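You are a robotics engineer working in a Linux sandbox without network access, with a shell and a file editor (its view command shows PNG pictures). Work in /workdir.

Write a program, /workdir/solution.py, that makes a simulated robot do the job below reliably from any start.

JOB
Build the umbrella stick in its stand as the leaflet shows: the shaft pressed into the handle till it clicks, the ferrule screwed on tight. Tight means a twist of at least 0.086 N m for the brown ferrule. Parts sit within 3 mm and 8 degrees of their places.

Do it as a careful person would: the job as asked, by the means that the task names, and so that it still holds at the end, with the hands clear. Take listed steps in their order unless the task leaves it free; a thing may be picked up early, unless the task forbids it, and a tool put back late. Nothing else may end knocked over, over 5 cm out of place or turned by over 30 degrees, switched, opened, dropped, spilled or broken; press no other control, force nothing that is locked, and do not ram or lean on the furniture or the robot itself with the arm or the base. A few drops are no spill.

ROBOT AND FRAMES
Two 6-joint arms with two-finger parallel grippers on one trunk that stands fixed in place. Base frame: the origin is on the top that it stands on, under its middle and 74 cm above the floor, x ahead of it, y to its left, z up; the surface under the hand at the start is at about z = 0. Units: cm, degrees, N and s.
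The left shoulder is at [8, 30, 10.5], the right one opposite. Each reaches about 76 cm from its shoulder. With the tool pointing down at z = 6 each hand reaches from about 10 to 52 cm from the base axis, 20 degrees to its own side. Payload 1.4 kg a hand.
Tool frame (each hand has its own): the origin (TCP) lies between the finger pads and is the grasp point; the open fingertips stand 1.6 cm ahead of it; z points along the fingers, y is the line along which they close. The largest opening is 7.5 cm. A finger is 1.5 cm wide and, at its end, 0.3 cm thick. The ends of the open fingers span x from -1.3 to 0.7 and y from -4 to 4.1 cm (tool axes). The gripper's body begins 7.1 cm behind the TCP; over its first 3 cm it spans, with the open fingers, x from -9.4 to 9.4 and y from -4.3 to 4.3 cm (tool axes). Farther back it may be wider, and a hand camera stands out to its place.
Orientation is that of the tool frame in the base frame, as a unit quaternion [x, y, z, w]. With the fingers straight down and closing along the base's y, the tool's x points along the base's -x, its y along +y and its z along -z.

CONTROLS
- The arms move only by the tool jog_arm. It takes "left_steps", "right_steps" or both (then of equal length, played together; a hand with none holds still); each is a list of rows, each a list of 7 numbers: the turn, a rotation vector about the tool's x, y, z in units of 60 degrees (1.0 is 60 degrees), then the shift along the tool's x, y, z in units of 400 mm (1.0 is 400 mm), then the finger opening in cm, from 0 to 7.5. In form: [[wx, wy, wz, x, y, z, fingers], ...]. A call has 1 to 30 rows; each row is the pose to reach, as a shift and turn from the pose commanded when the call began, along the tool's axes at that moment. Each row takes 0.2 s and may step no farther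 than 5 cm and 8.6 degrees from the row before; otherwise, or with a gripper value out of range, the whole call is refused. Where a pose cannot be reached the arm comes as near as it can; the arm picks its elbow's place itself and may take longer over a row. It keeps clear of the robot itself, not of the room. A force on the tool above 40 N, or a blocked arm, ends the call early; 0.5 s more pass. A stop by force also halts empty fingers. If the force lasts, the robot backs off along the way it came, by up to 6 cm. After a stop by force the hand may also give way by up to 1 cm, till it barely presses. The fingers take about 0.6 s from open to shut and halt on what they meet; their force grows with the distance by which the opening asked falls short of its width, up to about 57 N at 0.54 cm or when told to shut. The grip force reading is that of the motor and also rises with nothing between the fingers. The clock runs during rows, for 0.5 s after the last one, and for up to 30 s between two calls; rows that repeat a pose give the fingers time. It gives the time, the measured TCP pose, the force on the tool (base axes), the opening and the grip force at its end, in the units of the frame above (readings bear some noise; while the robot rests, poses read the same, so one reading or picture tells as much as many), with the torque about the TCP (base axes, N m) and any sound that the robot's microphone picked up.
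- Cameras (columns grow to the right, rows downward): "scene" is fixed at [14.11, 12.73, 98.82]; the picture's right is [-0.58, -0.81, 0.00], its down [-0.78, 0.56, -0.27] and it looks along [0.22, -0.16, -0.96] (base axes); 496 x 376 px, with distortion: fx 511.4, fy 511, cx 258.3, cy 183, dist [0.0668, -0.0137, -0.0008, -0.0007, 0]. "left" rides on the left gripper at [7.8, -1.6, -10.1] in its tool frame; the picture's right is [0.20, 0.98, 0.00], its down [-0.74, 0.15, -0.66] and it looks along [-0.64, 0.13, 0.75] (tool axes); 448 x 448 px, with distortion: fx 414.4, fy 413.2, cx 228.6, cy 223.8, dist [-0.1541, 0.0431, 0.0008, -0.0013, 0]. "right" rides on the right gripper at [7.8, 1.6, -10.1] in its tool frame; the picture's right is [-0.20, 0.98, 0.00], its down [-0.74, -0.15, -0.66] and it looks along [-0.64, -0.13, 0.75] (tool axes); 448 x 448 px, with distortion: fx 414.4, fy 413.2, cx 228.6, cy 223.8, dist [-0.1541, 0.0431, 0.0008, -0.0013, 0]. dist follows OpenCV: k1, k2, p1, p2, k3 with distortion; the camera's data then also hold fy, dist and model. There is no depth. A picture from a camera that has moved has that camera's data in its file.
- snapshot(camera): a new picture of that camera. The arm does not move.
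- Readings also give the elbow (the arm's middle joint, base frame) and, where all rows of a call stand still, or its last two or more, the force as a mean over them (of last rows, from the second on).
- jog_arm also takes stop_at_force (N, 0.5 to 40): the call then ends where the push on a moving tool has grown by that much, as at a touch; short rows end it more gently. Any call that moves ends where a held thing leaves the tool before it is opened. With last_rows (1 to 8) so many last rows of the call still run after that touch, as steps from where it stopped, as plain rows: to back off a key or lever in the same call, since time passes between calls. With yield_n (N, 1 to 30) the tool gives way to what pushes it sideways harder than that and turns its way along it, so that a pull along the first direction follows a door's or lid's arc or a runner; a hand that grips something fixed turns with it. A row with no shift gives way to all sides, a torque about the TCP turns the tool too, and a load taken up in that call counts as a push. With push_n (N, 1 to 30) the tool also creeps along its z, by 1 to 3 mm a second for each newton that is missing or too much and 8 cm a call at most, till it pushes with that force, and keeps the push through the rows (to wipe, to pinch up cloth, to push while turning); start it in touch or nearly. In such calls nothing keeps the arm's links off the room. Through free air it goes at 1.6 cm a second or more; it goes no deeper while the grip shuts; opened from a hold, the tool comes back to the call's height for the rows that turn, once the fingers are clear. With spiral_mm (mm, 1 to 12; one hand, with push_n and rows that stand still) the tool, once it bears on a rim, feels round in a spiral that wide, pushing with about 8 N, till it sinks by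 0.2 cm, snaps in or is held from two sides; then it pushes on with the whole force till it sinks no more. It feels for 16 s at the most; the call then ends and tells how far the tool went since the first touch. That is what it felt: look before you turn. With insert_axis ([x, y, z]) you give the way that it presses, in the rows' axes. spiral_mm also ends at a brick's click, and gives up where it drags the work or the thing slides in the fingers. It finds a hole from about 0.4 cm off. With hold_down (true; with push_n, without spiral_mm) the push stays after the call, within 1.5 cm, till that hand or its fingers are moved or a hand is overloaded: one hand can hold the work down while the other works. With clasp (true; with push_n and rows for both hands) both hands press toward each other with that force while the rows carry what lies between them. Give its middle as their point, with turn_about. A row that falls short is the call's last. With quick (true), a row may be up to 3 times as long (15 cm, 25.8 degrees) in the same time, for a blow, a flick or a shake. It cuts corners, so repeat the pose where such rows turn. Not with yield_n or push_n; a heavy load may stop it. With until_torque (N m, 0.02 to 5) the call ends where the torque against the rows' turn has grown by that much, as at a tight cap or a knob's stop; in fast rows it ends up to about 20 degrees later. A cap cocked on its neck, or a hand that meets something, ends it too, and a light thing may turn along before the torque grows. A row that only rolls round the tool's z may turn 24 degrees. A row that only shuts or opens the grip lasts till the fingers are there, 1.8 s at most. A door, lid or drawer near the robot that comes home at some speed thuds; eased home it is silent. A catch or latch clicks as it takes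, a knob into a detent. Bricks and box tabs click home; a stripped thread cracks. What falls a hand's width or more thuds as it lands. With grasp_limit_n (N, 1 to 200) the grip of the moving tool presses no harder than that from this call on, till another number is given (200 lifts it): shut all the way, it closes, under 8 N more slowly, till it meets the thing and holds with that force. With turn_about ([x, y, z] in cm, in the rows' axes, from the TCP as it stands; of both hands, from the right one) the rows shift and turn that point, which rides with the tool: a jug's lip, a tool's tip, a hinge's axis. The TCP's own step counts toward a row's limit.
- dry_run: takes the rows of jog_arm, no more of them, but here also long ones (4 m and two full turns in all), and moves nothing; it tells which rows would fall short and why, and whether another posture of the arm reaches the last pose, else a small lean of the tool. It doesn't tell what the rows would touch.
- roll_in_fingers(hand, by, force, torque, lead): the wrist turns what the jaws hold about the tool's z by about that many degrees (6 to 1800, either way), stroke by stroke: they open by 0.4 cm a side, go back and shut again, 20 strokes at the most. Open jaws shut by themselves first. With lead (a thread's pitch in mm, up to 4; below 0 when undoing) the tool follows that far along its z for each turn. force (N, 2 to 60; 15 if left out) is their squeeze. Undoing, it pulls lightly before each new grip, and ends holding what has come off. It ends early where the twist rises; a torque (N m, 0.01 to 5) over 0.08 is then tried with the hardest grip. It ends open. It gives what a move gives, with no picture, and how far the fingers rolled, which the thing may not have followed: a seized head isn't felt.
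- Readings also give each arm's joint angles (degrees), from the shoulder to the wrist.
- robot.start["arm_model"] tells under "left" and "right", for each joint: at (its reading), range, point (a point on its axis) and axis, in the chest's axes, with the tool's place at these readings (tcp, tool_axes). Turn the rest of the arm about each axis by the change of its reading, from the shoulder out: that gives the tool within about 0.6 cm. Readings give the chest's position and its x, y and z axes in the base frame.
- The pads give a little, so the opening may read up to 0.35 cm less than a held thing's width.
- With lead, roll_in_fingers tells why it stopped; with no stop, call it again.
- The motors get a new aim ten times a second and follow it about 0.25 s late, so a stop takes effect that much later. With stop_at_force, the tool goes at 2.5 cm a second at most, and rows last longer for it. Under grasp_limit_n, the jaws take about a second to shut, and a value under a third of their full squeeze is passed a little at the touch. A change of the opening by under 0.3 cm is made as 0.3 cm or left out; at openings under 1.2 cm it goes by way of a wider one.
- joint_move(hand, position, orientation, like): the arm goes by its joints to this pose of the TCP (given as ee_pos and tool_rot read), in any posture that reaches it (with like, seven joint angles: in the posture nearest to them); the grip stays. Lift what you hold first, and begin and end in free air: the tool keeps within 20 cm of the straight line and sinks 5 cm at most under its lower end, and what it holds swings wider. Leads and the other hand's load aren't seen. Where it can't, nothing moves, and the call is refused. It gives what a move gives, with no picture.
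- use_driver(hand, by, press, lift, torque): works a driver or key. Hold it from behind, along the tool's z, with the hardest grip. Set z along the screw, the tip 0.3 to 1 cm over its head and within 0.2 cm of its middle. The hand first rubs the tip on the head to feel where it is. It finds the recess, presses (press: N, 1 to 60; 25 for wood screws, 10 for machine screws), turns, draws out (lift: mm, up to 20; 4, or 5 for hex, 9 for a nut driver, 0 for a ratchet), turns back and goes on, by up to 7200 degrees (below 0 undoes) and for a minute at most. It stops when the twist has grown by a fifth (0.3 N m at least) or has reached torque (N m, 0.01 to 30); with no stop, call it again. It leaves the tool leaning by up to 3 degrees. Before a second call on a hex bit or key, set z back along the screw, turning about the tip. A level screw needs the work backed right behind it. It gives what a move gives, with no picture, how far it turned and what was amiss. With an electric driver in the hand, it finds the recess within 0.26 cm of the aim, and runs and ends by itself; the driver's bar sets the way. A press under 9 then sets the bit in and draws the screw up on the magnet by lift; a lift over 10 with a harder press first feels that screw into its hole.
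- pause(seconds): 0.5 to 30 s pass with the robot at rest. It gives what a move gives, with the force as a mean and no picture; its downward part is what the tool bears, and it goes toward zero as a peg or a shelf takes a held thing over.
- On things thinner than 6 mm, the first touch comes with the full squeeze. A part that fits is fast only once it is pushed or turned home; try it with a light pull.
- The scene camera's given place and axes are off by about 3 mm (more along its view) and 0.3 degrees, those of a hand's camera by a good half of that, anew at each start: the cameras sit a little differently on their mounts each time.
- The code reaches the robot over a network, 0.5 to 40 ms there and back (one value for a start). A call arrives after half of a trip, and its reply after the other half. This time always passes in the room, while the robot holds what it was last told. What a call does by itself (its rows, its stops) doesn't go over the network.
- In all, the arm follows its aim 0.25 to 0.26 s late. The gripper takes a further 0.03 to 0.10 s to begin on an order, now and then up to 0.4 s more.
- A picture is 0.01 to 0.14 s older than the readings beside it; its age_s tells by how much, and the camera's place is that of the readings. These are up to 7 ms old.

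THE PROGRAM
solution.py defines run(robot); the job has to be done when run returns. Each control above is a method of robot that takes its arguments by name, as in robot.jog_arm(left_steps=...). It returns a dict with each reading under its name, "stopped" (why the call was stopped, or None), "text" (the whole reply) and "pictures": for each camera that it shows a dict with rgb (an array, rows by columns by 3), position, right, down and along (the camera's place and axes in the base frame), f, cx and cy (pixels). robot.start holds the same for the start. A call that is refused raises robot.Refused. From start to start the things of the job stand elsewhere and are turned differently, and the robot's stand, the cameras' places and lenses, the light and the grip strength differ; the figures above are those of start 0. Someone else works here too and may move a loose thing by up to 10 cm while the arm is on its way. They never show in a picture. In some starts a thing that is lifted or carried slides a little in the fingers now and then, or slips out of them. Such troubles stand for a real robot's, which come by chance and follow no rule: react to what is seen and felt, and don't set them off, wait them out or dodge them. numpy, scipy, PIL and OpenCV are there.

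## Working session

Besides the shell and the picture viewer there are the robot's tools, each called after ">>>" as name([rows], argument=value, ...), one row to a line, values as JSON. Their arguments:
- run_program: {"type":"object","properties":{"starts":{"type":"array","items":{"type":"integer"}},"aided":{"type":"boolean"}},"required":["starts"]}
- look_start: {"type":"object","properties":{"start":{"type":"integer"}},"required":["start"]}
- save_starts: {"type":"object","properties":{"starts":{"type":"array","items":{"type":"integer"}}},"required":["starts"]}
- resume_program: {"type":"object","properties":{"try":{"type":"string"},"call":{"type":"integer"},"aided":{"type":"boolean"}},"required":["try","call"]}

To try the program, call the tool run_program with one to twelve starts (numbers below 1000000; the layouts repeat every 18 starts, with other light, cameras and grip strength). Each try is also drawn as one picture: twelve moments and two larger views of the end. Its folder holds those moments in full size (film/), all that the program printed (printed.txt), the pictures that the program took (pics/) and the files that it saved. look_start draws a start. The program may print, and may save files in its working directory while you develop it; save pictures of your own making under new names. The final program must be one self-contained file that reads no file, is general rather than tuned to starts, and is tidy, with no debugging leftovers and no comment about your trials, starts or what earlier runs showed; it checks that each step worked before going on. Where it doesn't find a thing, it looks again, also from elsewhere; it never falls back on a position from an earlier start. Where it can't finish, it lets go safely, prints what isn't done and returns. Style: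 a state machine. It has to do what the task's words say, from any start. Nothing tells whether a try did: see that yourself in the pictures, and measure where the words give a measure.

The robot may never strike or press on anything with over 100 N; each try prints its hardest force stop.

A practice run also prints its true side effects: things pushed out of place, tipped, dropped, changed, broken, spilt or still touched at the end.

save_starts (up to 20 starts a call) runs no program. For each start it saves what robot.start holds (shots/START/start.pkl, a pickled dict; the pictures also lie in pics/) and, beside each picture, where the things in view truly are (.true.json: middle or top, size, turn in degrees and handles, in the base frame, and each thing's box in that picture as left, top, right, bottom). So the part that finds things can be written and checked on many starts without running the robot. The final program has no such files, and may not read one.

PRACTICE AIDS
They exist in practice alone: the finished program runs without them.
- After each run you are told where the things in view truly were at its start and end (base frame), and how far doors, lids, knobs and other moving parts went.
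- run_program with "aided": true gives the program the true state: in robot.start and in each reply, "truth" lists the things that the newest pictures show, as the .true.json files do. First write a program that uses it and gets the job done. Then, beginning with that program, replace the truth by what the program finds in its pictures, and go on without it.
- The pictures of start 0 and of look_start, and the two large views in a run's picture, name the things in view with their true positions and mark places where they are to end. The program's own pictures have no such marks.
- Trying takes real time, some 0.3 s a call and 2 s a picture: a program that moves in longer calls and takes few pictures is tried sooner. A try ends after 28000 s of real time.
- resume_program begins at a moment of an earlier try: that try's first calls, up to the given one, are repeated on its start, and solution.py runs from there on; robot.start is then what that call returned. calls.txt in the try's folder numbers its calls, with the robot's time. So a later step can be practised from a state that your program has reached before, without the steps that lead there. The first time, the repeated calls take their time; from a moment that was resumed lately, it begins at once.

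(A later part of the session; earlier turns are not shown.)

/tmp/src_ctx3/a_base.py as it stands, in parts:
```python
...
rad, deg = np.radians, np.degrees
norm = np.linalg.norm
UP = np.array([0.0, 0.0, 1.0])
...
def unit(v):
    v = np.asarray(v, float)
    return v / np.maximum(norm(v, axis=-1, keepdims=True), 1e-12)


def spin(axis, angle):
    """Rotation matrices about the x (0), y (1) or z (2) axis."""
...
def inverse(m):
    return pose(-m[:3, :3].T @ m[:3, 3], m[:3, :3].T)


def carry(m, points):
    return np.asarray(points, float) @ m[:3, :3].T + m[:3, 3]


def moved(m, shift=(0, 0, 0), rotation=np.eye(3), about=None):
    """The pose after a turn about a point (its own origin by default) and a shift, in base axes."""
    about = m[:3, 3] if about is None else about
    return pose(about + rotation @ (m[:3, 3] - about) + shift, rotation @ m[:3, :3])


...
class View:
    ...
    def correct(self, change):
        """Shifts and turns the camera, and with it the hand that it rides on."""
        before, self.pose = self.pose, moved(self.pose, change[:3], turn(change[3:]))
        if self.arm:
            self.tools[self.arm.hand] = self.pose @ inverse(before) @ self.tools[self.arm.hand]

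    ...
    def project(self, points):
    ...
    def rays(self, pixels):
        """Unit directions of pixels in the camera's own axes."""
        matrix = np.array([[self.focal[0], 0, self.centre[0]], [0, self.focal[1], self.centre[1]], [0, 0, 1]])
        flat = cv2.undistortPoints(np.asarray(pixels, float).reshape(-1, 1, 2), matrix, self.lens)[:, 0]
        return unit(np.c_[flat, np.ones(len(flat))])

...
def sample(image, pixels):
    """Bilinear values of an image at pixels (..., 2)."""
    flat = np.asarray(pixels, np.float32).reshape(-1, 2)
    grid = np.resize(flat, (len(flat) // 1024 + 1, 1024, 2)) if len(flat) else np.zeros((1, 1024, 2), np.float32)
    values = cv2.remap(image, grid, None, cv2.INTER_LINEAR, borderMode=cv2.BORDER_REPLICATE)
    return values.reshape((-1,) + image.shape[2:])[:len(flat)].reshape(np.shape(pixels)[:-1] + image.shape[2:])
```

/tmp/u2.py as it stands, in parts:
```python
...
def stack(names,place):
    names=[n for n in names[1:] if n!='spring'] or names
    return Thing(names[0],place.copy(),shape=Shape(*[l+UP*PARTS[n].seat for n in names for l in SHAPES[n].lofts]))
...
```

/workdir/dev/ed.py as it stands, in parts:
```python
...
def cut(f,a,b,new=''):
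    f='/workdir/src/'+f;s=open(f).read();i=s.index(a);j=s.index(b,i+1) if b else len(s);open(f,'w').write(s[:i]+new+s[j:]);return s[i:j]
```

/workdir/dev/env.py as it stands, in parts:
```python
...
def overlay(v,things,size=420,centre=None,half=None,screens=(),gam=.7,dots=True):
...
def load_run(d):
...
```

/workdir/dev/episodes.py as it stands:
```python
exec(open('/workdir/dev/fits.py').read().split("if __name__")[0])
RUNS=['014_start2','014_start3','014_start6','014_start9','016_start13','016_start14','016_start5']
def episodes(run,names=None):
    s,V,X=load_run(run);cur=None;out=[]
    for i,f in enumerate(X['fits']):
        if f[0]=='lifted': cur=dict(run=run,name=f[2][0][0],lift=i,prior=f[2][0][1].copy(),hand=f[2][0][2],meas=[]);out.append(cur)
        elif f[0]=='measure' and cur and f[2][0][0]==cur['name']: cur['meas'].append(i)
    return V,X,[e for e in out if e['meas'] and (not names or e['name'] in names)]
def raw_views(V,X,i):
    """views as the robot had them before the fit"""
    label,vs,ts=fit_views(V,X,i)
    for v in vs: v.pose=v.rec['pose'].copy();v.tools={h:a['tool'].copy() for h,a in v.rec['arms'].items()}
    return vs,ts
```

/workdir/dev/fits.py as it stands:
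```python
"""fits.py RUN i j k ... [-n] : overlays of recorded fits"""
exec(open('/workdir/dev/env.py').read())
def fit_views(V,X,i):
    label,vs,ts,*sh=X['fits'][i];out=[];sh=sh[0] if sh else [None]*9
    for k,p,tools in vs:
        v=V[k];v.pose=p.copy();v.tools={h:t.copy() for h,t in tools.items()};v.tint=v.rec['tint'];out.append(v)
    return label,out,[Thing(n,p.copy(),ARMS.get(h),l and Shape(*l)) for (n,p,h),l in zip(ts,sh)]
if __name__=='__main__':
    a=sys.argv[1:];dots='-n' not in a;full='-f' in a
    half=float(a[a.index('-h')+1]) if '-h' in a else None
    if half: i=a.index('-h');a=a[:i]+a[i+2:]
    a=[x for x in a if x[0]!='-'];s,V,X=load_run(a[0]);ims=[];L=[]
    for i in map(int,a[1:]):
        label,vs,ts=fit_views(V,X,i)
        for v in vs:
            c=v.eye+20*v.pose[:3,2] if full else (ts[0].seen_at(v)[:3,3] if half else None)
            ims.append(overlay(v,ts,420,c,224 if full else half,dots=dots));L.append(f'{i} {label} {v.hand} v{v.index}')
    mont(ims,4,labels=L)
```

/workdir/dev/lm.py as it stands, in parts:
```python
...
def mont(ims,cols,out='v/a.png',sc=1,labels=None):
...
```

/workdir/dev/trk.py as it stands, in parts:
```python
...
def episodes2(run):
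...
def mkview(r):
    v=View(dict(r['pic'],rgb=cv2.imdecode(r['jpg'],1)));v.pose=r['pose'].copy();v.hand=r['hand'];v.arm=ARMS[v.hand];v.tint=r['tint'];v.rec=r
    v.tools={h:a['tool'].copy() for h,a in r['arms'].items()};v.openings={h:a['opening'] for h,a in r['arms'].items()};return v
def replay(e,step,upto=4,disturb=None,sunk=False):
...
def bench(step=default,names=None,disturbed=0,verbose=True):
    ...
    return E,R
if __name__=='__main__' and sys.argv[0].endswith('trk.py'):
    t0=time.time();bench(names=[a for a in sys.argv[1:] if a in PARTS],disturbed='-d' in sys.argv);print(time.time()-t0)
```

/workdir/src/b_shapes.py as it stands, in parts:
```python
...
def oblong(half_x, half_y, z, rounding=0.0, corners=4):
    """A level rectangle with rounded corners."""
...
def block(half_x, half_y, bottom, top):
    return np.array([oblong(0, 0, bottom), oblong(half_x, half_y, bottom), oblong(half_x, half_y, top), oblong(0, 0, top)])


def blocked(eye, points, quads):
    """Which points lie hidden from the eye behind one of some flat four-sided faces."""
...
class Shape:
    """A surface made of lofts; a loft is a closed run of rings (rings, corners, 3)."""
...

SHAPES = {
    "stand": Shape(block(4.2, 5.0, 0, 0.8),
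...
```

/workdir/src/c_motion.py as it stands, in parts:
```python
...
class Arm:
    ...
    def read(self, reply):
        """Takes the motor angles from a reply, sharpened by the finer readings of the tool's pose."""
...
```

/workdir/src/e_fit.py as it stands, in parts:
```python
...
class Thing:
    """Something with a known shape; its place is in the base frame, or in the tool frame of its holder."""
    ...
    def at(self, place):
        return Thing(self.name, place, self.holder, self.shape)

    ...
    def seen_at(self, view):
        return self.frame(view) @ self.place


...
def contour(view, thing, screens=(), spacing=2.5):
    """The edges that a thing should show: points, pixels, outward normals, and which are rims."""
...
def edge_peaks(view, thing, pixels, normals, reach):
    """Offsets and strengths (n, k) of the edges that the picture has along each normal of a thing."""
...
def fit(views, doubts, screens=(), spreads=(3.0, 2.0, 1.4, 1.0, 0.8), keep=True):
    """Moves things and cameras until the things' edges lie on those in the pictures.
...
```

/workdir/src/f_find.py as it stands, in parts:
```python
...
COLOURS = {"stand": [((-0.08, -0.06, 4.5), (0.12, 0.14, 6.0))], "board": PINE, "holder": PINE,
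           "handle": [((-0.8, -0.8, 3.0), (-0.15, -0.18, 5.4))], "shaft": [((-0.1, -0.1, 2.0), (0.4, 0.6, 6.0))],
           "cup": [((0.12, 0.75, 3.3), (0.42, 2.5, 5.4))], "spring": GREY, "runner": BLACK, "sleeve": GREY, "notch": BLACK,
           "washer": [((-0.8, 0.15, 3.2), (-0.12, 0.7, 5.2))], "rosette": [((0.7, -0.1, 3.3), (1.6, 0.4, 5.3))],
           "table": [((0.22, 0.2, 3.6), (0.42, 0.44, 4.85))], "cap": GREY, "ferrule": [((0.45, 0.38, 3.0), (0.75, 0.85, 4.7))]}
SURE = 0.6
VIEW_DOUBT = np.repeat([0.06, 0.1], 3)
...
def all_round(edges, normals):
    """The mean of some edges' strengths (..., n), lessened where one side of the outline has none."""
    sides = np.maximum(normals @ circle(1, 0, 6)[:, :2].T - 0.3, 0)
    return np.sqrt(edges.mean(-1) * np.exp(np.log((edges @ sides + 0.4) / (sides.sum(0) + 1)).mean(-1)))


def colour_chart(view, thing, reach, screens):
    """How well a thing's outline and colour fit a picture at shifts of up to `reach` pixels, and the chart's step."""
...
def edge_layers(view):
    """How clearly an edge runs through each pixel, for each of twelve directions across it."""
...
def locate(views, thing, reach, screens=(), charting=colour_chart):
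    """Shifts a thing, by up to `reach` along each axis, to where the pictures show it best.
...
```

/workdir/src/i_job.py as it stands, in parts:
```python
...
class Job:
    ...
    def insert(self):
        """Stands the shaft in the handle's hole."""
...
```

```bash
cd /workdir; cat > dev/t_trk2.py <<'EOF'
exec(open('/workdir/dev/trk.py').read())
def edge_chart2(view, thing, reach, screens):
    _, pixels, normals, _ = contour(view, thing, screens, 4.0)
    if len(pixels) < 10:
        return None
    edges, size = edge_layers(view), (2 * int(reach) + 3,) * 2
    ways = np.round(deg(np.arctan2(normals[:, 1], normals[:, 0])) / 15).astype(int) % 12
    patches = [cv2.getRectSubPix(edges[way], size, tuple(pixel)) for way, pixel in zip(ways, pixels)]
    chart = all_round(np.dstack(patches), normals).astype(np.float32)
    if CFG['colour'] and thing.name in ('handle','cup','washer','rosette','ferrule'):
        c=colour_chart(view,thing,reach,screens)
        if c is not None:
            line=np.arange(size[0])-size[0]//2
            col=sample(c[0].astype(np.float32),np.stack(np.meshgrid(line,line),-1)/c[1]+len(c[0])//2)
            chart=chart*(col/col.max())**CFG['colour']
    return chart, 1.0
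edge_chart=edge_chart2
CFG=dict(colour=0,first=.7,later=.3,doubt=2)
def track2(views,held,target,reach,state):
    own,other=views;first='shift' not in state
    other.correct(np.r_[state.get('shift',np.zeros(3)),0,0,0]);eye0=other.eye-state.get('shift',0)
    mid=carry(held.seen_at(own),held.shape.middle);seen0=carry(inverse(other.pose),mid)
    charting, options = colour_chart if held.name == "spring" else edge_chart, []
    for weight, tilt, span in [(1, 0, 0.3), (0.92, 0, 1.0)] + [(0.84, tilt, 1.0) for tilt in (-8, 8, -16, 16, -25, 25)]:
        if tilt and (held.name == "spring" or max(option[0] for option in options) > SURE):
            break
        option = held.at(moved(held.place, rotation=spin(1, tilt), about=np.zeros(3)))
        score = locate([own], option, (span, 0.12, span), [target], charting)[0]
        if span > 0.3:
            score = locate([own], option, (0.3, 0.12, 0.3), [target], charting)[0]
        ghost=Thing(held.name,option.seen_at(other));r=max(CFG['first'] if first else CFG['later'],.7*span)
        score=(score+locate([other],ghost,(r,r,r),[target],charting)[0])/2
        options.append((weight * score, tilt, option.place,(option.seen_at(other)-ghost.place)[:3,3]))
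    _, tilt, held.place, shift = max(options, key=lambda option: option[0])
    other.correct(np.r_[shift,0,0,0])
    locate(views, target, (reach, reach, 0.5 if first else .3), [held], edge_chart)
    turning = 3.0 if tilt else 0.3 if held.name == "spring" else 1.0
    support = fit(views, {held: [0.12, 0.05, 0.12, 0.5, turning, 1.0], target: [0.15, 0.15, 0.1, 0.4, 0.4, 1.0],
                          views[1]: CFG['doubt'] * VIEW_DOUBT}, spreads=(2.0, 1.4, 1.0, 0.8))
    state['shift']=state.get('shift',0)+mid-carry(other.pose,seen0)*0-mid+ (mid-carry(other.pose,seen0))*-1
    return dict(support=np.array([v[0] for v in support.values()]),shift=state['shift'],options=np.array([o[0] for o in options]))
if __name__=='__main__' and sys.argv[0].endswith('t_trk2.py'):
    for c in (0,.5):
        CFG['colour']=c;print(CFG);t0=time.time();bench(track2);print(time.time()-t0)
EOF
OMP_NUM_THREADS=1 python dev/trk.py; OMP_NUM_THREADS=1 python dev/t_trk2.py
```

```text
handle   mean [ 0.07  0.02  0.09 -0.04] sd [0.05 0.03 0.04 0.39] bad []
shaft    mean [-0.12  0.01 -0.01 -0.13] sd [0.07 0.04 0.14 0.29] bad []
cup      mean [ 0.03  0.04 -0.    0.31] sd [0.04 0.04 0.02 0.47] bad []
spring   mean [ 0.01  0.02  0.   -0.11] sd [0.04 0.04 0.09 0.49] bad []
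runner   mean [ 0.02 -0.03 -0.01  0.29] sd [0.02 0.04 0.04 0.49] bad []
sleeve   mean [-0.01 -0.   -0.04  0.2 ] sd [0.04 0.03 0.04 0.52] bad []
notch    mean [ 0.04  0.01  0.04 -0.58] sd [0.04 0.06 0.07 0.75] bad []
washer   mean [-0.07 -0.01 -0.03 -0.13] sd [0.15 0.06 0.03 0.27] bad ['7/25:99(-0.42,-0.11,-0)', '7/25:100(-0.38,-0.12,-0)']
rosette  mean [ 0.04  0.01 -0.07 -0.07] sd [0.15 0.06 0.11 0.31] bad ['7/18:96(-0.21,0.05,-0)', '7/25:111(0.54,-0.08,0)']
cap      mean [0.   0.   0.02 0.19] sd [0.07 0.05 0.03 0.47] bad ['7/25:141(-0.21,-0.17,0)']
ferrule  mean [ 0.   -0.04  0.02 -0.29] sd [0.04 0.06 0.03 0.44] bad []
20.278745412826538
{'colour': 0, 'first': 0.7, 'later': 0.3, 'doubt': 2}
handle   mean [ 0.07  0.03  0.09 -0.01] sd [0.04 0.03 0.03 0.39] bad []
shaft    mean [-0.13  0.2   0.08 -0.12] sd [0.09 0.37 0.09 0.36] bad ['7/32:12(-0.25,0.76,-0)', '7/32:13(-0.23,0.98,1)', '7/32:14(-0.25,1.21,1)']
cup      mean [0.02 0.04 0.01 0.3 ] sd [0.04 0.04 0.02 0.45] bad []
spring   mean [ 0.01  0.02  0.02 -0.07] sd [0.04 0.04 0.08 0.5 ] bad []
runner   mean [ 0.02 -0.03  0.02  0.36] sd [0.02 0.05 0.04 0.51] bad []
sleeve   mean [-0.01 -0.   -0.05  0.23] sd [0.04 0.03 0.05 0.43] bad []
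notch    mean [ 0.03  0.    0.03 -0.68] sd [0.03 0.04 0.04 0.87] bad ['7/26:68(0.06,-0.01,-4)']
washer   mean [ 0.02  0.02 -0.26  7.09] sd [ 0.06  0.06  0.41 10.34] bad ['7/18:82(-0.14,0.13,25)', '7/18:83(0.02,0.07,25)', '7/18:84(0.12,0.02,26)', '7/22:76(0.04,-0.09,7)', '7/22:77(0.00,-0.01,6)', '7/32:87(0.06,0.02,5)']
rosette  mean [ 0.03  0.02 -0.02 -0.02] sd [0.03 0.03 0.03 0.37] bad []
cap      mean [ 0.02 -0.02  0.02  1.14] sd [0.08 0.07 0.07 3.6 ] bad ['7/18:105(0.22,-0.13,15)', '7/25:141(-0.21,-0.21,-0)']
ferrule  mean [ 0.01 -0.04  0.02 -0.16] sd [0.04 0.06 0.03 0.47] bad []
18.68607783317566
{'colour': 0.5, 'first': 0.7, 'later': 0.3, 'doubt': 2}
handle   mean [ 0.07  0.03  0.1  -0.02] sd [0.04 0.03 0.03 0.39] bad []
shaft    mean [-0.13  0.2   0.08 -0.12] sd [0.09 0.37 0.09 0.36] bad ['7/32:12(-0.25,0.76,-0)', '7/32:13(-0.23,0.98,1)', '7/32:14(-0.25,1.21,1)']
cup      mean [0.02 0.04 0.01 0.29] sd [0.04 0.04 0.02 0.46] bad []
spring   mean [ 0.01  0.02  0.02 -0.07] sd [0.04 0.04 0.08 0.5 ] bad []
runner   mean [ 0.02 -0.03  0.02  0.36] sd [0.02 0.05 0.04 0.51] bad []
sleeve   mean [-0.01 -0.   -0.05  0.23] sd [0.04 0.03 0.05 0.43] bad []
notch    mean [ 0.03  0.    0.03 -0.68] sd [0.03 0.04 0.04 0.87] bad ['7/26:68(0.06,-0.01,-4)']
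washer   mean [-0.01  0.02  0.01  1.63] sd [0.04 0.05 0.09 2.78] bad ['7/18:82(-0.09,0.10,6)', '7/18:83(-0.01,0.10,6)', '7/18:84(-0.10,0.05,5)', '7/32:87(0.04,0.00,6)']
rosette  mean [ 0.03  0.02 -0.02 -0.01] sd [0.03 0.03 0.03 0.36] bad []
cap      mean [ 0.02 -0.02  0.02  1.14] sd [0.08 0.07 0.07 3.6 ] bad ['7/18:105(0.22,-0.13,15)', '7/25:141(-0.21,-0.21,-0)']
ferrule  mean [ 0.   -0.04  0.03 -0.24] sd [0.04 0.06 0.03 0.43] bad []
25.537054777145386
```

```bash
cd /workdir; python dev/fits.py 017_start25 99 109 141 -n -h 90 && cp v/a.png v/b.png; python dev/fits.py 017_start25 99 109 141 75 -h 90
```

```text
(no output)
```

View /workdir/v/a.png

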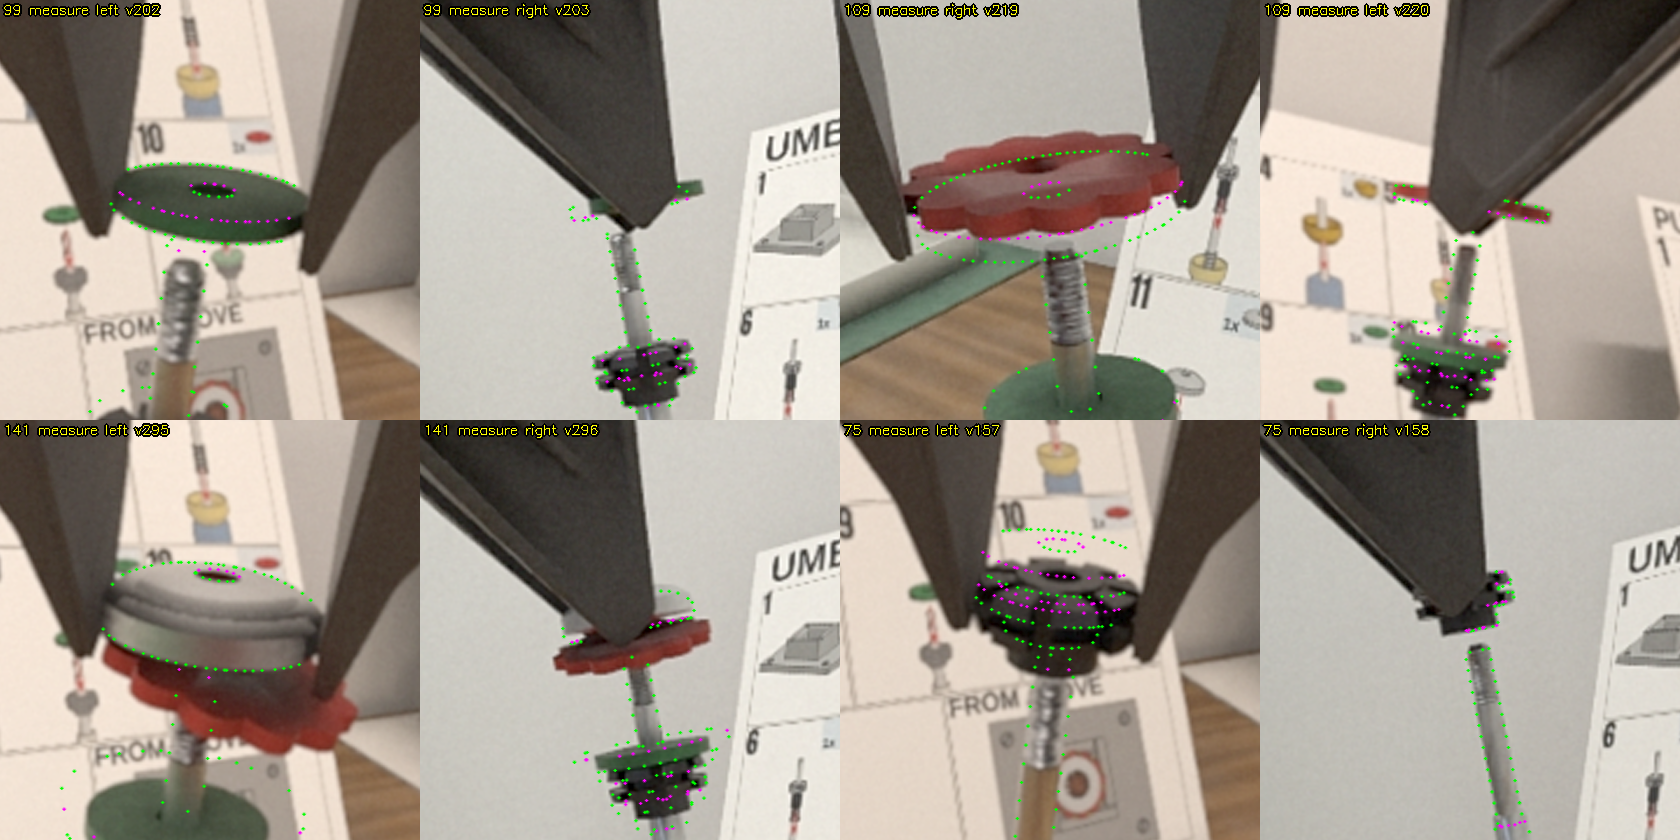

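```bash
cd /workdir; cat > dev/t_fing.py <<'EOF'
exec(open('/workdir/dev/fits.py').read().split("if __name__")[0])
ims=[];L=[]
for run,ids in (('017_start31',(4,12,22,60)),('017_start22',(4,40,76,100))):
    s,V,X=load_run(run)
    for i in ids:
        while X['fits'][i][0]!='measure': i+=1
        label,vs,ts=fit_views(V,X,i);v=vs[1];h=ts[0].holder.hand;T=v.tools[h];op=v.openings[h]
        c=carry(T,[-1.2,0,-1]);half=110;size=420
        im=overlay(v,ts,size,c,half,dots=False);k=-size/(2*half);cc=v.project(c)
        side=np.sign(carry(inverse(T),v.eye)[1])
        for sg,col in ((side,(0,255,0)),(-side,(255,0,255))):
          for outer in (0,1):
            R=((-7.2, -9.4, 0.9, 2.6), (-5.5, -9.0, 0.9, 2.5), (-3.9, -5.6, 0.8, 1.85),(0.1, -1.8, 0.7, 0.55), (1.6, -0.45, 0.7, 0.3))
            P=np.array([(b,sg*(op/2+t*outer),z) for z,b,f,t in R]+[(f,sg*(op/2+t*outer),z) for z,b,f,t in R[::-1]])
            px=(v.project(carry(T,P))-cc)*k+size/2
            cv2.polylines(im,[(px*16).astype(np.int32)],False,col if outer else tuple(.5*np.array(col)),1,cv2.LINE_AA,4)
        ims.append(im);L.append(f'{run[4:]} {i} {ts[0].name} eye {carry(inverse(T),v.eye).round()}')
mont(ims,4,labels=L)
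EOF
python dev/t_fing.py
```

```text
(no output)
```

View /workdir/v/a.png

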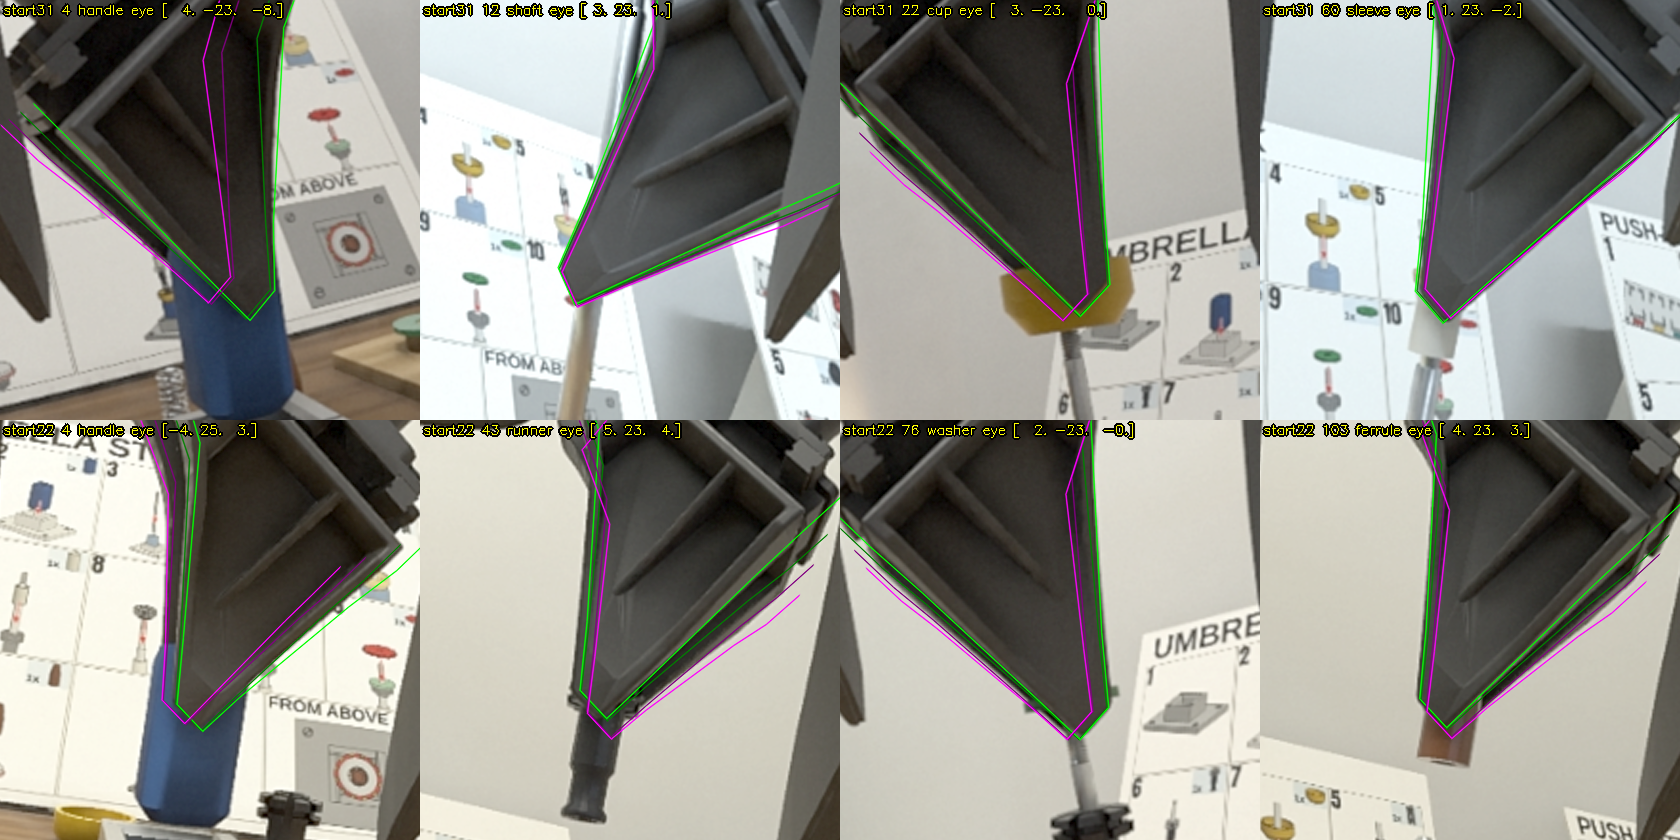

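```bash
cd /workdir; cat > dev/t_trk3.py <<'EOF'
exec(open('/workdir/dev/t_trk2.py').read().split("def track2")[0])
COLOURS['fingers']=[((-0.1, -0.1, 2.0), (0.35, 0.34, 4.7))]
@functools.lru_cache(None)
def fingers_shape(opening):
    rings = [oblong((front - back) / 2, thick / 2, z) + [(front + back) / 2, (opening + thick) / 2, 0]
             for z, back, front, thick in ((-3.9, -5.6, 0.8, 1.85),(0.1, -1.8, 0.7, 0.55), (1.6, -0.45, 0.7, 0.3))]
    finger = np.array([rings[0].mean(0) + 0 * rings[0], *rings, rings[-1].mean(0) + 0 * rings[0]])
    return Shape(finger,(finger * [1, -1, 1])[:, ::-1])
def align(view,hand,screens,charting):
    opening=view.openings.pop(hand)
    f=Thing('fingers',view.tools[hand],shape=fingers_shape(round(opening,1)))
    s=locate([view],f,(.8,)*3,screens,charting)[0]
    view.openings[hand]=opening
    return s,(view.tools[hand]-f.place)[:3,3]
if __name__=='__main__' and sys.argv[0].endswith('t_trk3.py'):
  for r in RUNS:
    for e in episodes2(r):
        out=[]
        for m in e['meas'][:3]:
            v=mkview(m['views'][1]);T=v.tools[e['hand']];d=unit(T[:3,3]-v.eye);a=unit(np.cross(d,UP));b=np.cross(a,d)
            for ch in (edge_chart,colour_chart):
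                s,sh=align(v,e['hand'],[],ch);out.append('%.2f(%+.2f %+.2f)'%(s,sh@a,sh@b))
            out.append('|')
        print(r[9:],e['name'].ljust(8),e['hand'][0],*out)
EOF
OMP_NUM_THREADS=1 python dev/t_trk3.py
```

```text
18 handle   l 0.48(-0.20 +0.09) 0.52(-0.13 +0.02) | 0.31(-0.16 +0.08) 0.43(-0.07 +0.03) | 0.30(-0.16 +0.09) 0.42(-0.13 +0.09) |
18 shaft    r 0.58(+0.02 -0.05) 0.47(-0.01 -0.07) | 0.57(+0.00 -0.04) 0.42(+0.00 -0.06) | 0.55(-0.04 -0.01) 0.45(+0.00 +0.00) |
18 cup      l 0.54(+0.00 +0.00) 0.46(-0.04 -0.08) | 0.60(-0.06 -0.05) 0.50(-0.09 -0.08) | 0.59(+0.00 -0.06) 0.51(+0.00 -0.18) |
18 spring   l 0.60(-0.06 +0.01) 0.55(-0.04 -0.09) | 0.61(-0.06 +0.01) 0.55(-0.09 -0.07) | 0.61(-0.11 +0.00) 0.56(-0.09 -0.08) |
18 runner   r 0.53(-0.02 -0.20) 0.47(-0.05 -0.23) | 0.54(+0.04 -0.17) 0.49(+0.03 -0.17) | 0.53(+0.03 -0.20) 0.49(+0.06 -0.26) |
18 sleeve   l 0.62(-0.06 -0.04) 0.55(-0.09 -0.08) | 0.60(-0.08 -0.04) 0.53(-0.09 -0.07) | 0.61(-0.06 -0.05) 0.53(-0.09 -0.07) |
18 notch    l 0.56(-0.03 -0.06) 0.51(-0.04 -0.17) | 0.60(-0.06 -0.05) 0.53(-0.09 -0.00) | 0.61(-0.06 -0.05) 0.52(-0.08 -0.08) |
18 washer   r 0.58(-0.05 -0.13) 0.56(-0.06 -0.11) | 0.61(+0.01 -0.08) 0.60(+0.00 +0.00) | 0.59(-0.07 -0.19) 0.59(-0.06 -0.19) |
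18 rosette  r 0.58(-0.03 -0.12) 0.52(+0.02 -0.10) | 0.59(+0.01 -0.08) 0.57(+0.02 -0.12) | 0.56(+0.03 -0.16) 0.56(+0.03 -0.18) |
18 cap      l 0.61(-0.06 -0.05) 0.56(-0.09 -0.08) | 0.60(-0.06 -0.00) 0.57(-0.09 -0.01) | 0.62(-0.05 -0.04) 0.59(-0.09 -0.06) |
18 ferrule  l 0.59(-0.03 -0.11) 0.53(-0.04 -0.17) | 0.57(-0.08 -0.09) 0.53(-0.09 -0.13) | 0.61(-0.11 -0.03) 0.53(-0.09 -0.08) |
22 handle   r 0.50(+0.01 -0.13) 0.44(-0.10 -0.38) | 0.48(+0.08 -0.12) 0.45(-0.04 -0.24) | 0.49(+0.09 -0.16) 0.45(-0.03 -0.31) |
22 shaft    l 0.54(-0.00 -0.06) 0.50(-0.00 -0.09) | 0.57(-0.06 +0.01) 0.49(-0.09 +0.01) | 0.54(-0.11 +0.07) 0.51(-0.17 +0.03) |
22 cup      l 0.53(-0.08 -0.09) 0.44(-0.12 -0.15) | 0.55(-0.12 -0.05) 0.48(-0.13 -0.17) | 0.56(-0.06 -0.06) 0.49(-0.12 -0.16) |
22 spring   r 0.60(+0.07 -0.05) 0.55(+0.10 -0.08) | 0.61(+0.10 +0.03) 0.57(+0.10 -0.07) | 0.62(+0.06 -0.05) 0.55(+0.10 -0.07) |
22 runner   r 0.55(+0.07 -0.11) 0.48(+0.10 -0.08) | 0.54(+0.12 -0.05) 0.49(+0.17 -0.05) | 0.55(+0.12 -0.05) 0.49(+0.11 -0.09) |
22 sleeve   r 0.61(+0.09 -0.16) 0.53(+0.12 -0.17) | 0.61(+0.11 -0.04) 0.55(+0.10 -0.07) | 0.60(+0.08 -0.11) 0.54(+0.11 -0.14) |
22 notch    l 0.51(-0.06 -0.05) 0.48(-0.04 -0.16) | 0.50(-0.12 -0.05) 0.46(-0.10 -0.08) | 0.49(-0.14 -0.08) 0.45(-0.18 -0.07) |
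22 washer   l 0.59(-0.06 -0.05) 0.56(-0.10 -0.08) | 0.59(-0.12 -0.04) 0.56(-0.10 -0.07) | 0.59(-0.08 -0.12) 0.54(-0.12 -0.11) |
22 rosette  r 0.60(+0.05 +0.01) 0.53(+0.07 +0.01) | 0.61(+0.06 -0.08) 0.54(+0.10 -0.07) | 0.61(+0.03 -0.16) 0.53(+0.10 -0.07) |
22 cap      l 0.58(-0.08 -0.10) 0.52(-0.10 -0.08) | 0.59(-0.12 -0.09) 0.57(-0.12 -0.11) | 0.60(-0.12 -0.09) 0.54(-0.12 -0.11) |
22 ferrule  r 0.58(+0.08 -0.11) 0.51(+0.12 -0.17) | 0.55(+0.07 -0.05) 0.53(+0.10 -0.07) | 0.58(+0.08 -0.11) 0.54(+0.12 -0.17) |
25 handle   l 0.40(-0.06 -0.29) 0.38(+0.03 -0.33) | 0.40(+0.07 -0.32) 0.39(+0.10 -0.33) | 0.43(-0.01 -0.36) 0.39(+0.02 -0.31) |
25 shaft    r 0.51(-0.05 +0.39) 0.48(-0.12 +0.25) | 0.51(-0.05 +0.32) 0.45(-0.04 +0.25) | 0.50(-0.06 +0.36) 0.45(-0.13 +0.31) |
25 cup      r 0.48(-0.26 +0.25) 0.43(-0.27 +0.13) | 0.49(-0.16 -0.45) 0.46(-0.19 +0.07) | 0.48(-0.16 -0.45) 0.46(-0.20 +0.14) |
25 spring   r 0.53(-0.21 +0.25) 0.53(-0.21 +0.22) | 0.50(-0.16 +0.27) 0.58(-0.20 +0.14) | 0.51(-0.21 +0.24) 0.57(-0.19 +0.07) |
25 runner   r 0.48(-0.27 +0.24) 0.47(-0.29 +0.13) | 0.53(-0.56 -0.88) 0.47(-0.27 +0.13) | 0.47(-0.26 +0.19) 0.47(-0.28 +0.09) |
25 sleeve   r 0.51(-0.21 +0.26) 0.49(-0.27 +0.13) | 0.49(-0.22 +0.31) 0.53(-0.21 +0.21) | 0.49(-0.21 +0.29) 0.52(-0.21 +0.17) |
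25 notch    l 0.56(-0.14 -0.16) 0.52(-0.21 -0.16) | 0.60(-0.20 -0.22) 0.53(-0.22 -0.19) | 0.60(-0.20 -0.24) 0.54(-0.22 -0.24) |
25 washer   l 0.59(-0.22 -0.21) 0.58(-0.23 -0.27) | 0.58(-0.23 -0.28) 0.58(-0.23 -0.25) | 0.58(-0.23 -0.24) 0.58(-0.23 -0.26) |
25 rosette  r 0.49(-0.16 -0.37) 0.50(-0.22 +0.25) | 0.48(-0.17 -0.32) 0.51(-0.20 +0.14) | 0.48(-0.20 +0.16) 0.51(-0.20 +0.13) |
25 cap      l 0.58(-0.22 -0.22) 0.54(-0.26 -0.23) | 0.57(-0.22 -0.27) 0.54(-0.22 -0.32) | 0.57(-0.23 -0.28) 0.56(-0.22 -0.32) |
26 handle   l 0.49(-0.08 -0.08) 0.40(-0.11 -0.17) | 0.50(-0.08 -0.12) 0.46(-0.11 -0.24) | 0.47(-0.07 -0.04) 0.50(-0.10 -0.12) |
26 shaft    r 0.59(-0.16 -0.02) 0.53(-0.16 -0.03) | 0.59(-0.12 +0.04) 0.51(-0.18 -0.02) | 0.56(-0.13 +0.11) 0.53(-0.19 +0.04) |
26 cup      l 0.51(+0.08 -0.12) 0.46(+0.05 -0.28) | 0.54(+0.03 -0.12) 0.49(+0.05 -0.22) | 0.56(+0.08 -0.17) 0.48(+0.04 -0.24) |
26 spring   r 0.61(-0.06 -0.00) 0.56(-0.08 -0.01) | 0.60(-0.07 +0.05) 0.56(-0.07 -0.01) | 0.61(-0.11 +0.04) 0.58(-0.09 -0.04) |
26 runner   l 0.52(+0.06 -0.03) 0.47(+0.09 -0.20) | 0.51(+0.06 -0.01) 0.49(+0.05 -0.20) | 0.49(+0.06 -0.07) 0.48(+0.04 -0.21) |
26 sleeve   r 0.59(-0.06 -0.00) 0.51(-0.07 -0.09) | 0.60(+0.00 +0.00) 0.54(+0.00 +0.00) | 0.60(-0.06 -0.02) 0.52(-0.07 -0.14) |
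26 notch    l 0.55(+0.09 -0.13) 0.48(+0.13 -0.31) | 0.51(+0.09 -0.17) 0.49(+0.09 -0.12) | 0.55(+0.03 -0.12) 0.50(+0.04 -0.19) |
26 notch    l 0.54(+0.06 -0.01) 0.47(+0.04 -0.24) | 0.54(+0.03 -0.12) 0.49(+0.04 -0.24) | 0.55(+0.08 -0.17) 0.50(+0.05 -0.22) |
26 washer   l 0.60(+0.06 -0.01) 0.49(+0.04 -0.10) | 0.54(+0.05 -0.06) 0.55(+0.04 -0.19) | 0.61(+0.03 -0.12) 0.58(+0.04 -0.19) |
26 rosette  r 0.59(-0.07 +0.05) 0.54(-0.09 -0.03) | 0.58(-0.11 -0.00) 0.55(-0.09 -0.01) | 0.59(-0.06 -0.01) 0.53(-0.09 -0.06) |
26 cap      l 0.58(+0.08 -0.12) 0.50(+0.05 -0.16) | 0.55(+0.03 -0.16) 0.51(+0.05 -0.18) | 0.57(+0.03 -0.11) 0.52(+0.05 -0.24) |
26 ferrule  r 0.55(-0.10 -0.07) 0.52(-0.07 -0.14) | 0.57(-0.10 -0.07) 0.54(-0.09 -0.03) | 0.57(-0.04 -0.07) 0.52(-0.07 -0.11) |
31 handle   l 0.34(+0.05 -0.07) 0.48(+0.06 -0.12) | 0.34(+0.06 -0.01) 0.45(+0.06 -0.15) | 0.36(+0.06 -0.01) 0.45(+0.08 -0.01) |
31 shaft    r 0.56(-0.10 -0.06) 0.51(-0.15 -0.10) | 0.58(-0.10 -0.03) 0.53(-0.15 -0.11) | 0.58(-0.05 -0.05) 0.53(-0.14 -0.12) |
31 cup      l 0.49(+0.16 -0.07) 0.43(+0.15 -0.20) | 0.57(+0.14 -0.14) 0.50(+0.14 -0.21) | 0.55(+0.13 -0.19) 0.45(+0.14 -0.24) |
31 spring   l 0.57(+0.16 -0.10) 0.52(+0.15 -0.21) | 0.58(+0.14 -0.14) 0.54(+0.07 -0.10) | 0.60(+0.15 -0.09) 0.54(+0.15 -0.14) |
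31 runner   l 0.47(+0.17 -0.08) 0.45(+0.17 -0.13) | 0.51(+0.17 -0.08) 0.45(+0.17 -0.13) | 0.50(+0.17 -0.08) 0.46(+0.17 -0.12) |
31 sleeve   r 0.60(-0.17 -0.05) 0.53(-0.16 -0.15) | 0.58(-0.11 -0.02) 0.51(-0.16 -0.14) | 0.58(-0.14 -0.08) 0.53(-0.16 -0.14) |
31 notch    l 0.56(+0.10 -0.09) 0.48(+0.07 -0.14) | 0.57(+0.16 -0.09) 0.52(+0.15 -0.11) | 0.58(+0.15 -0.13) 0.54(+0.15 -0.11) |
31 washer   l 0.59(+0.16 -0.02) 0.51(+0.17 -0.04) | 0.58(+0.14 -0.12) 0.52(+0.12 -0.11) | 0.55(+0.15 -0.13) 0.50(+0.07 -0.11) |
31 rosette  r 0.55(-0.19 -0.03) 0.50(-0.17 -0.06) | 0.59(-0.20 -0.12) 0.52(-0.17 -0.12) | 0.57(-0.19 -0.20) 0.50(-0.16 -0.13) |
31 cap      l 0.59(+0.15 -0.07) 0.50(+0.15 -0.11) | 0.58(+0.14 -0.13) 0.52(+0.09 -0.06) | 0.59(+0.15 -0.08) 0.52(+0.15 -0.11) |
31 ferrule  r 0.59(-0.16 -0.09) 0.50(-0.15 -0.16) | 0.56(-0.15 -0.14) 0.51(-0.14 -0.21) | 0.56(-0.20 -0.16) 0.50(-0.16 -0.14) |
32 handle   l 0.49(+0.00 +0.00) 0.52(+0.06 -0.07) | 0.28(-0.01 -0.06) 0.43(+0.00 +0.00) | 0.32(-0.01 -0.07) 0.43(+0.07 -0.07) |
32 shaft    r 0.58(+0.08 -0.11) 0.52(+0.04 -0.17) | 0.59(+0.06 -0.04) 0.53(+0.02 -0.11) | 0.57(+0.06 -0.04) 0.52(+0.01 -0.09) |
32 cup      l 0.55(-0.00 -0.06) 0.45(+0.04 -0.23) | 0.58(-0.00 -0.06) 0.53(-0.04 -0.15) | 0.57(+0.03 -0.12) 0.51(+0.00 -0.18) |
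32 spring   l 0.61(+0.03 -0.17) 0.56(+0.00 -0.18) | 0.61(-0.03 -0.11) 0.58(-0.04 -0.18) | 0.61(-0.00 -0.06) 0.56(-0.00 -0.10) |
32 runner   r 0.52(+0.10 -0.21) 0.45(+0.12 -0.16) | 0.53(+0.14 -0.16) 0.47(+0.14 -0.25) | 0.54(+0.14 -0.15) 0.47(+0.14 -0.24) |
32 sleeve   r 0.57(+0.10 -0.21) 0.53(+0.13 -0.29) | 0.56(+0.09 -0.16) 0.53(+0.12 -0.17) | 0.57(+0.09 -0.16) 0.52(+0.12 -0.17) |
32 notch    r 0.54(+0.10 -0.25) 0.49(+0.10 -0.26) | 0.58(+0.08 -0.16) 0.48(+0.05 -0.25) | 0.56(+0.03 -0.16) 0.48(+0.04 -0.18) |
32 washer   l 0.60(+0.03 -0.11) 0.56(-0.04 -0.15) | 0.62(-0.02 -0.11) 0.57(-0.04 -0.17) | 0.60(+0.03 -0.12) 0.55(+0.00 -0.18) |
32 rosette  r 0.58(+0.13 -0.11) 0.54(+0.12 -0.15) | 0.59(+0.09 -0.16) 0.56(+0.12 -0.18) | 0.59(+0.13 -0.10) 0.52(+0.12 -0.18) |
32 cap      l 0.61(+0.03 -0.16) 0.53(+0.00 -0.18) | 0.62(-0.02 -0.07) 0.55(-0.04 -0.17) | 0.62(-0.03 -0.11) 0.55(-0.04 -0.17) |
32 ferrule  l 0.56(+0.03 -0.16) 0.53(+0.04 -0.19) | 0.62(-0.03 -0.11) 0.52(+0.00 -0.18) | 0.60(-0.03 -0.16) 0.54(-0.04 -0.26) |
```

```bash
cd /workdir; cat > dev/t_fing2.py <<'EOF'
exec(open('/workdir/dev/t_trk3.py').read().split("if __name__")[0])
rows=[]
for r in RUNS:
  if '25' in r[9:]: continue
  for e in episodes2(r):
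    if e['name'] in('washer','rosette','cap','spring','shaft'): continue
    for x in replay(e,default,2)[1:]:
        v=x['vs'][1];hand=e['hand'];op=v.openings.pop(hand);f=Thing('fingers',v.tools[hand],shape=fingers_shape(round(op,1)))
        P,px,n,rim=contour(v,f,x['things'][:1])
        eye=carry(inverse(f.place),v.eye);beside=carry(inverse(f.place)@v.pose,300*v.rays(px+2*n));outer=rim&~blocked(eye,beside,f.shape.quads)
        off,st=edge_peaks(v,f,px,n,6);k=(st*np.exp(-(off/6)**2)).argmax(1);o=off[np.arange(len(k)),k];s=st.max(1)
        L=carry(inverse(f.place),P);d=norm(P-v.eye,axis=1)/v.focal[0]
        rows.append(np.c_[L,o*d,s][outer&(s>.6)])
A=np.vstack(rows)
for name,m in (('front',(A[:,0]>.65)&(A[:,2]<1.55)),('tip',A[:,2]>1.58),('back',(A[:,0]<-.45)&(A[:,2]>-3.85))):
    B=A[m];key=B[:,0] if name=='tip' else B[:,2]
    edges=np.linspace(key.min(),key.max(),4 if name=='tip' else 10)
    print(name,*['%.1f:%+.2f(%d)'%((a+b)/2,np.median(B[(key>=a)&(key<=b),3]),((key>=a)&(key<=b)).sum()) for a,b in zip(edges,edges[1:])])
EOF
OMP_NUM_THREADS=1 python dev/t_fing2.py
```

```text
front -3.6:-0.15(365) -3.0:-0.17(125) -2.4:-0.16(124) -1.8:-0.14(128) -1.2:-0.13(129) -0.6:-0.11(105) 0.0:-0.08(97) 0.6:-0.07(75) 1.2:-0.09(34)
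tip -0.3:+0.06(79) 0.1:+0.06(69) 0.5:+0.05(53)
back -3.5:+0.04(185) -2.9:+0.01(184) -2.3:+0.00(181) -1.7:+0.02(183) -1.1:+0.03(182) -0.5:+0.06(182) 0.1:+0.10(185) 0.7:+0.09(173) 1.3:+0.09(169)
```

```bash
cd /workdir; cp -r src /tmp/src_bak_017; cat dev/ed.py; python - <<'EOF'
import sys;sys.path.insert(0,'dev')
from ed import *
cut('src/b_shapes.py','@functools.lru_cache(None)\ndef finger_quads','SHAPES = {','''FINGER = ((-7.2, -9.4, 0.85, 2.6), (-5.5, -9.0, 0.8, 2.5), (-3.9, -5.63, 0.64, 1.85), (0.1, -1.9, 0.61, 0.55),
          (1.66, -0.54, 0.62, 0.3))        # sections along the tool's z: z, from x, to x, thickness


def finger_lofts(opening, margin=0.0, sections=FINGER):
    rings = [oblong((front - back) / 2 + margin, thick / 2 + margin, z + margin * (z > 1))
             + [(front + back) / 2, (opening + thick) / 2, 0] for z, back, front, thick in sections]
    finger = np.array([rings[0].mean(0) + 0 * rings[0], *rings, rings[-1].mean(0) + 0 * rings[0]])
    return finger, (finger * [1, -1, 1])[:, ::-1]


@functools.lru_cache(None)
def finger_quads(opening, margin):
    """The faces of a gripper's fingers and body in its tool frame, a little too large."""
    body = block(5.2, 4.4, -10, -6.9) - [4.3, 0, 0], block(3, 3, -20, -10) - [4.4, 0, 0]
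    return Shape(*finger_lofts(opening, margin), *body).quads


''')
EOF
sed -n '/^FINGER/,/^SHAPES/p' src/b_shapes.py
```

```text
def sub(f,a,b,n=1):
    f='/workdir/src/'+f if '/' not in f else f;s=open(f).read();assert a in s,(f,a);open(f,'w').write(s.replace(a,b,n))
def cut(f,a,b,new=''):
    f='/workdir/src/'+f;s=open(f).read();i=s.index(a);j=s.index(b,i+1) if b else len(s);open(f,'w').write(s[:i]+new+s[j:]);return s[i:j]Traceback (most recent call last):
  File "<stdin>", line 3, in <module>
  File "/workdir/dev/ed.py", line 4, in cut
    f='/workdir/src/'+f;s=open(f).read();i=s.index(a);j=s.index(b,i+1) if b else len(s);open(f,'w').write(s[:i]+new+s[j:]);return s[i:j]
                          ~~~~^^^
FileNotFoundError: [Errno 2] No such file or directory: '/workdir/src/src/b_shapes.py'
```

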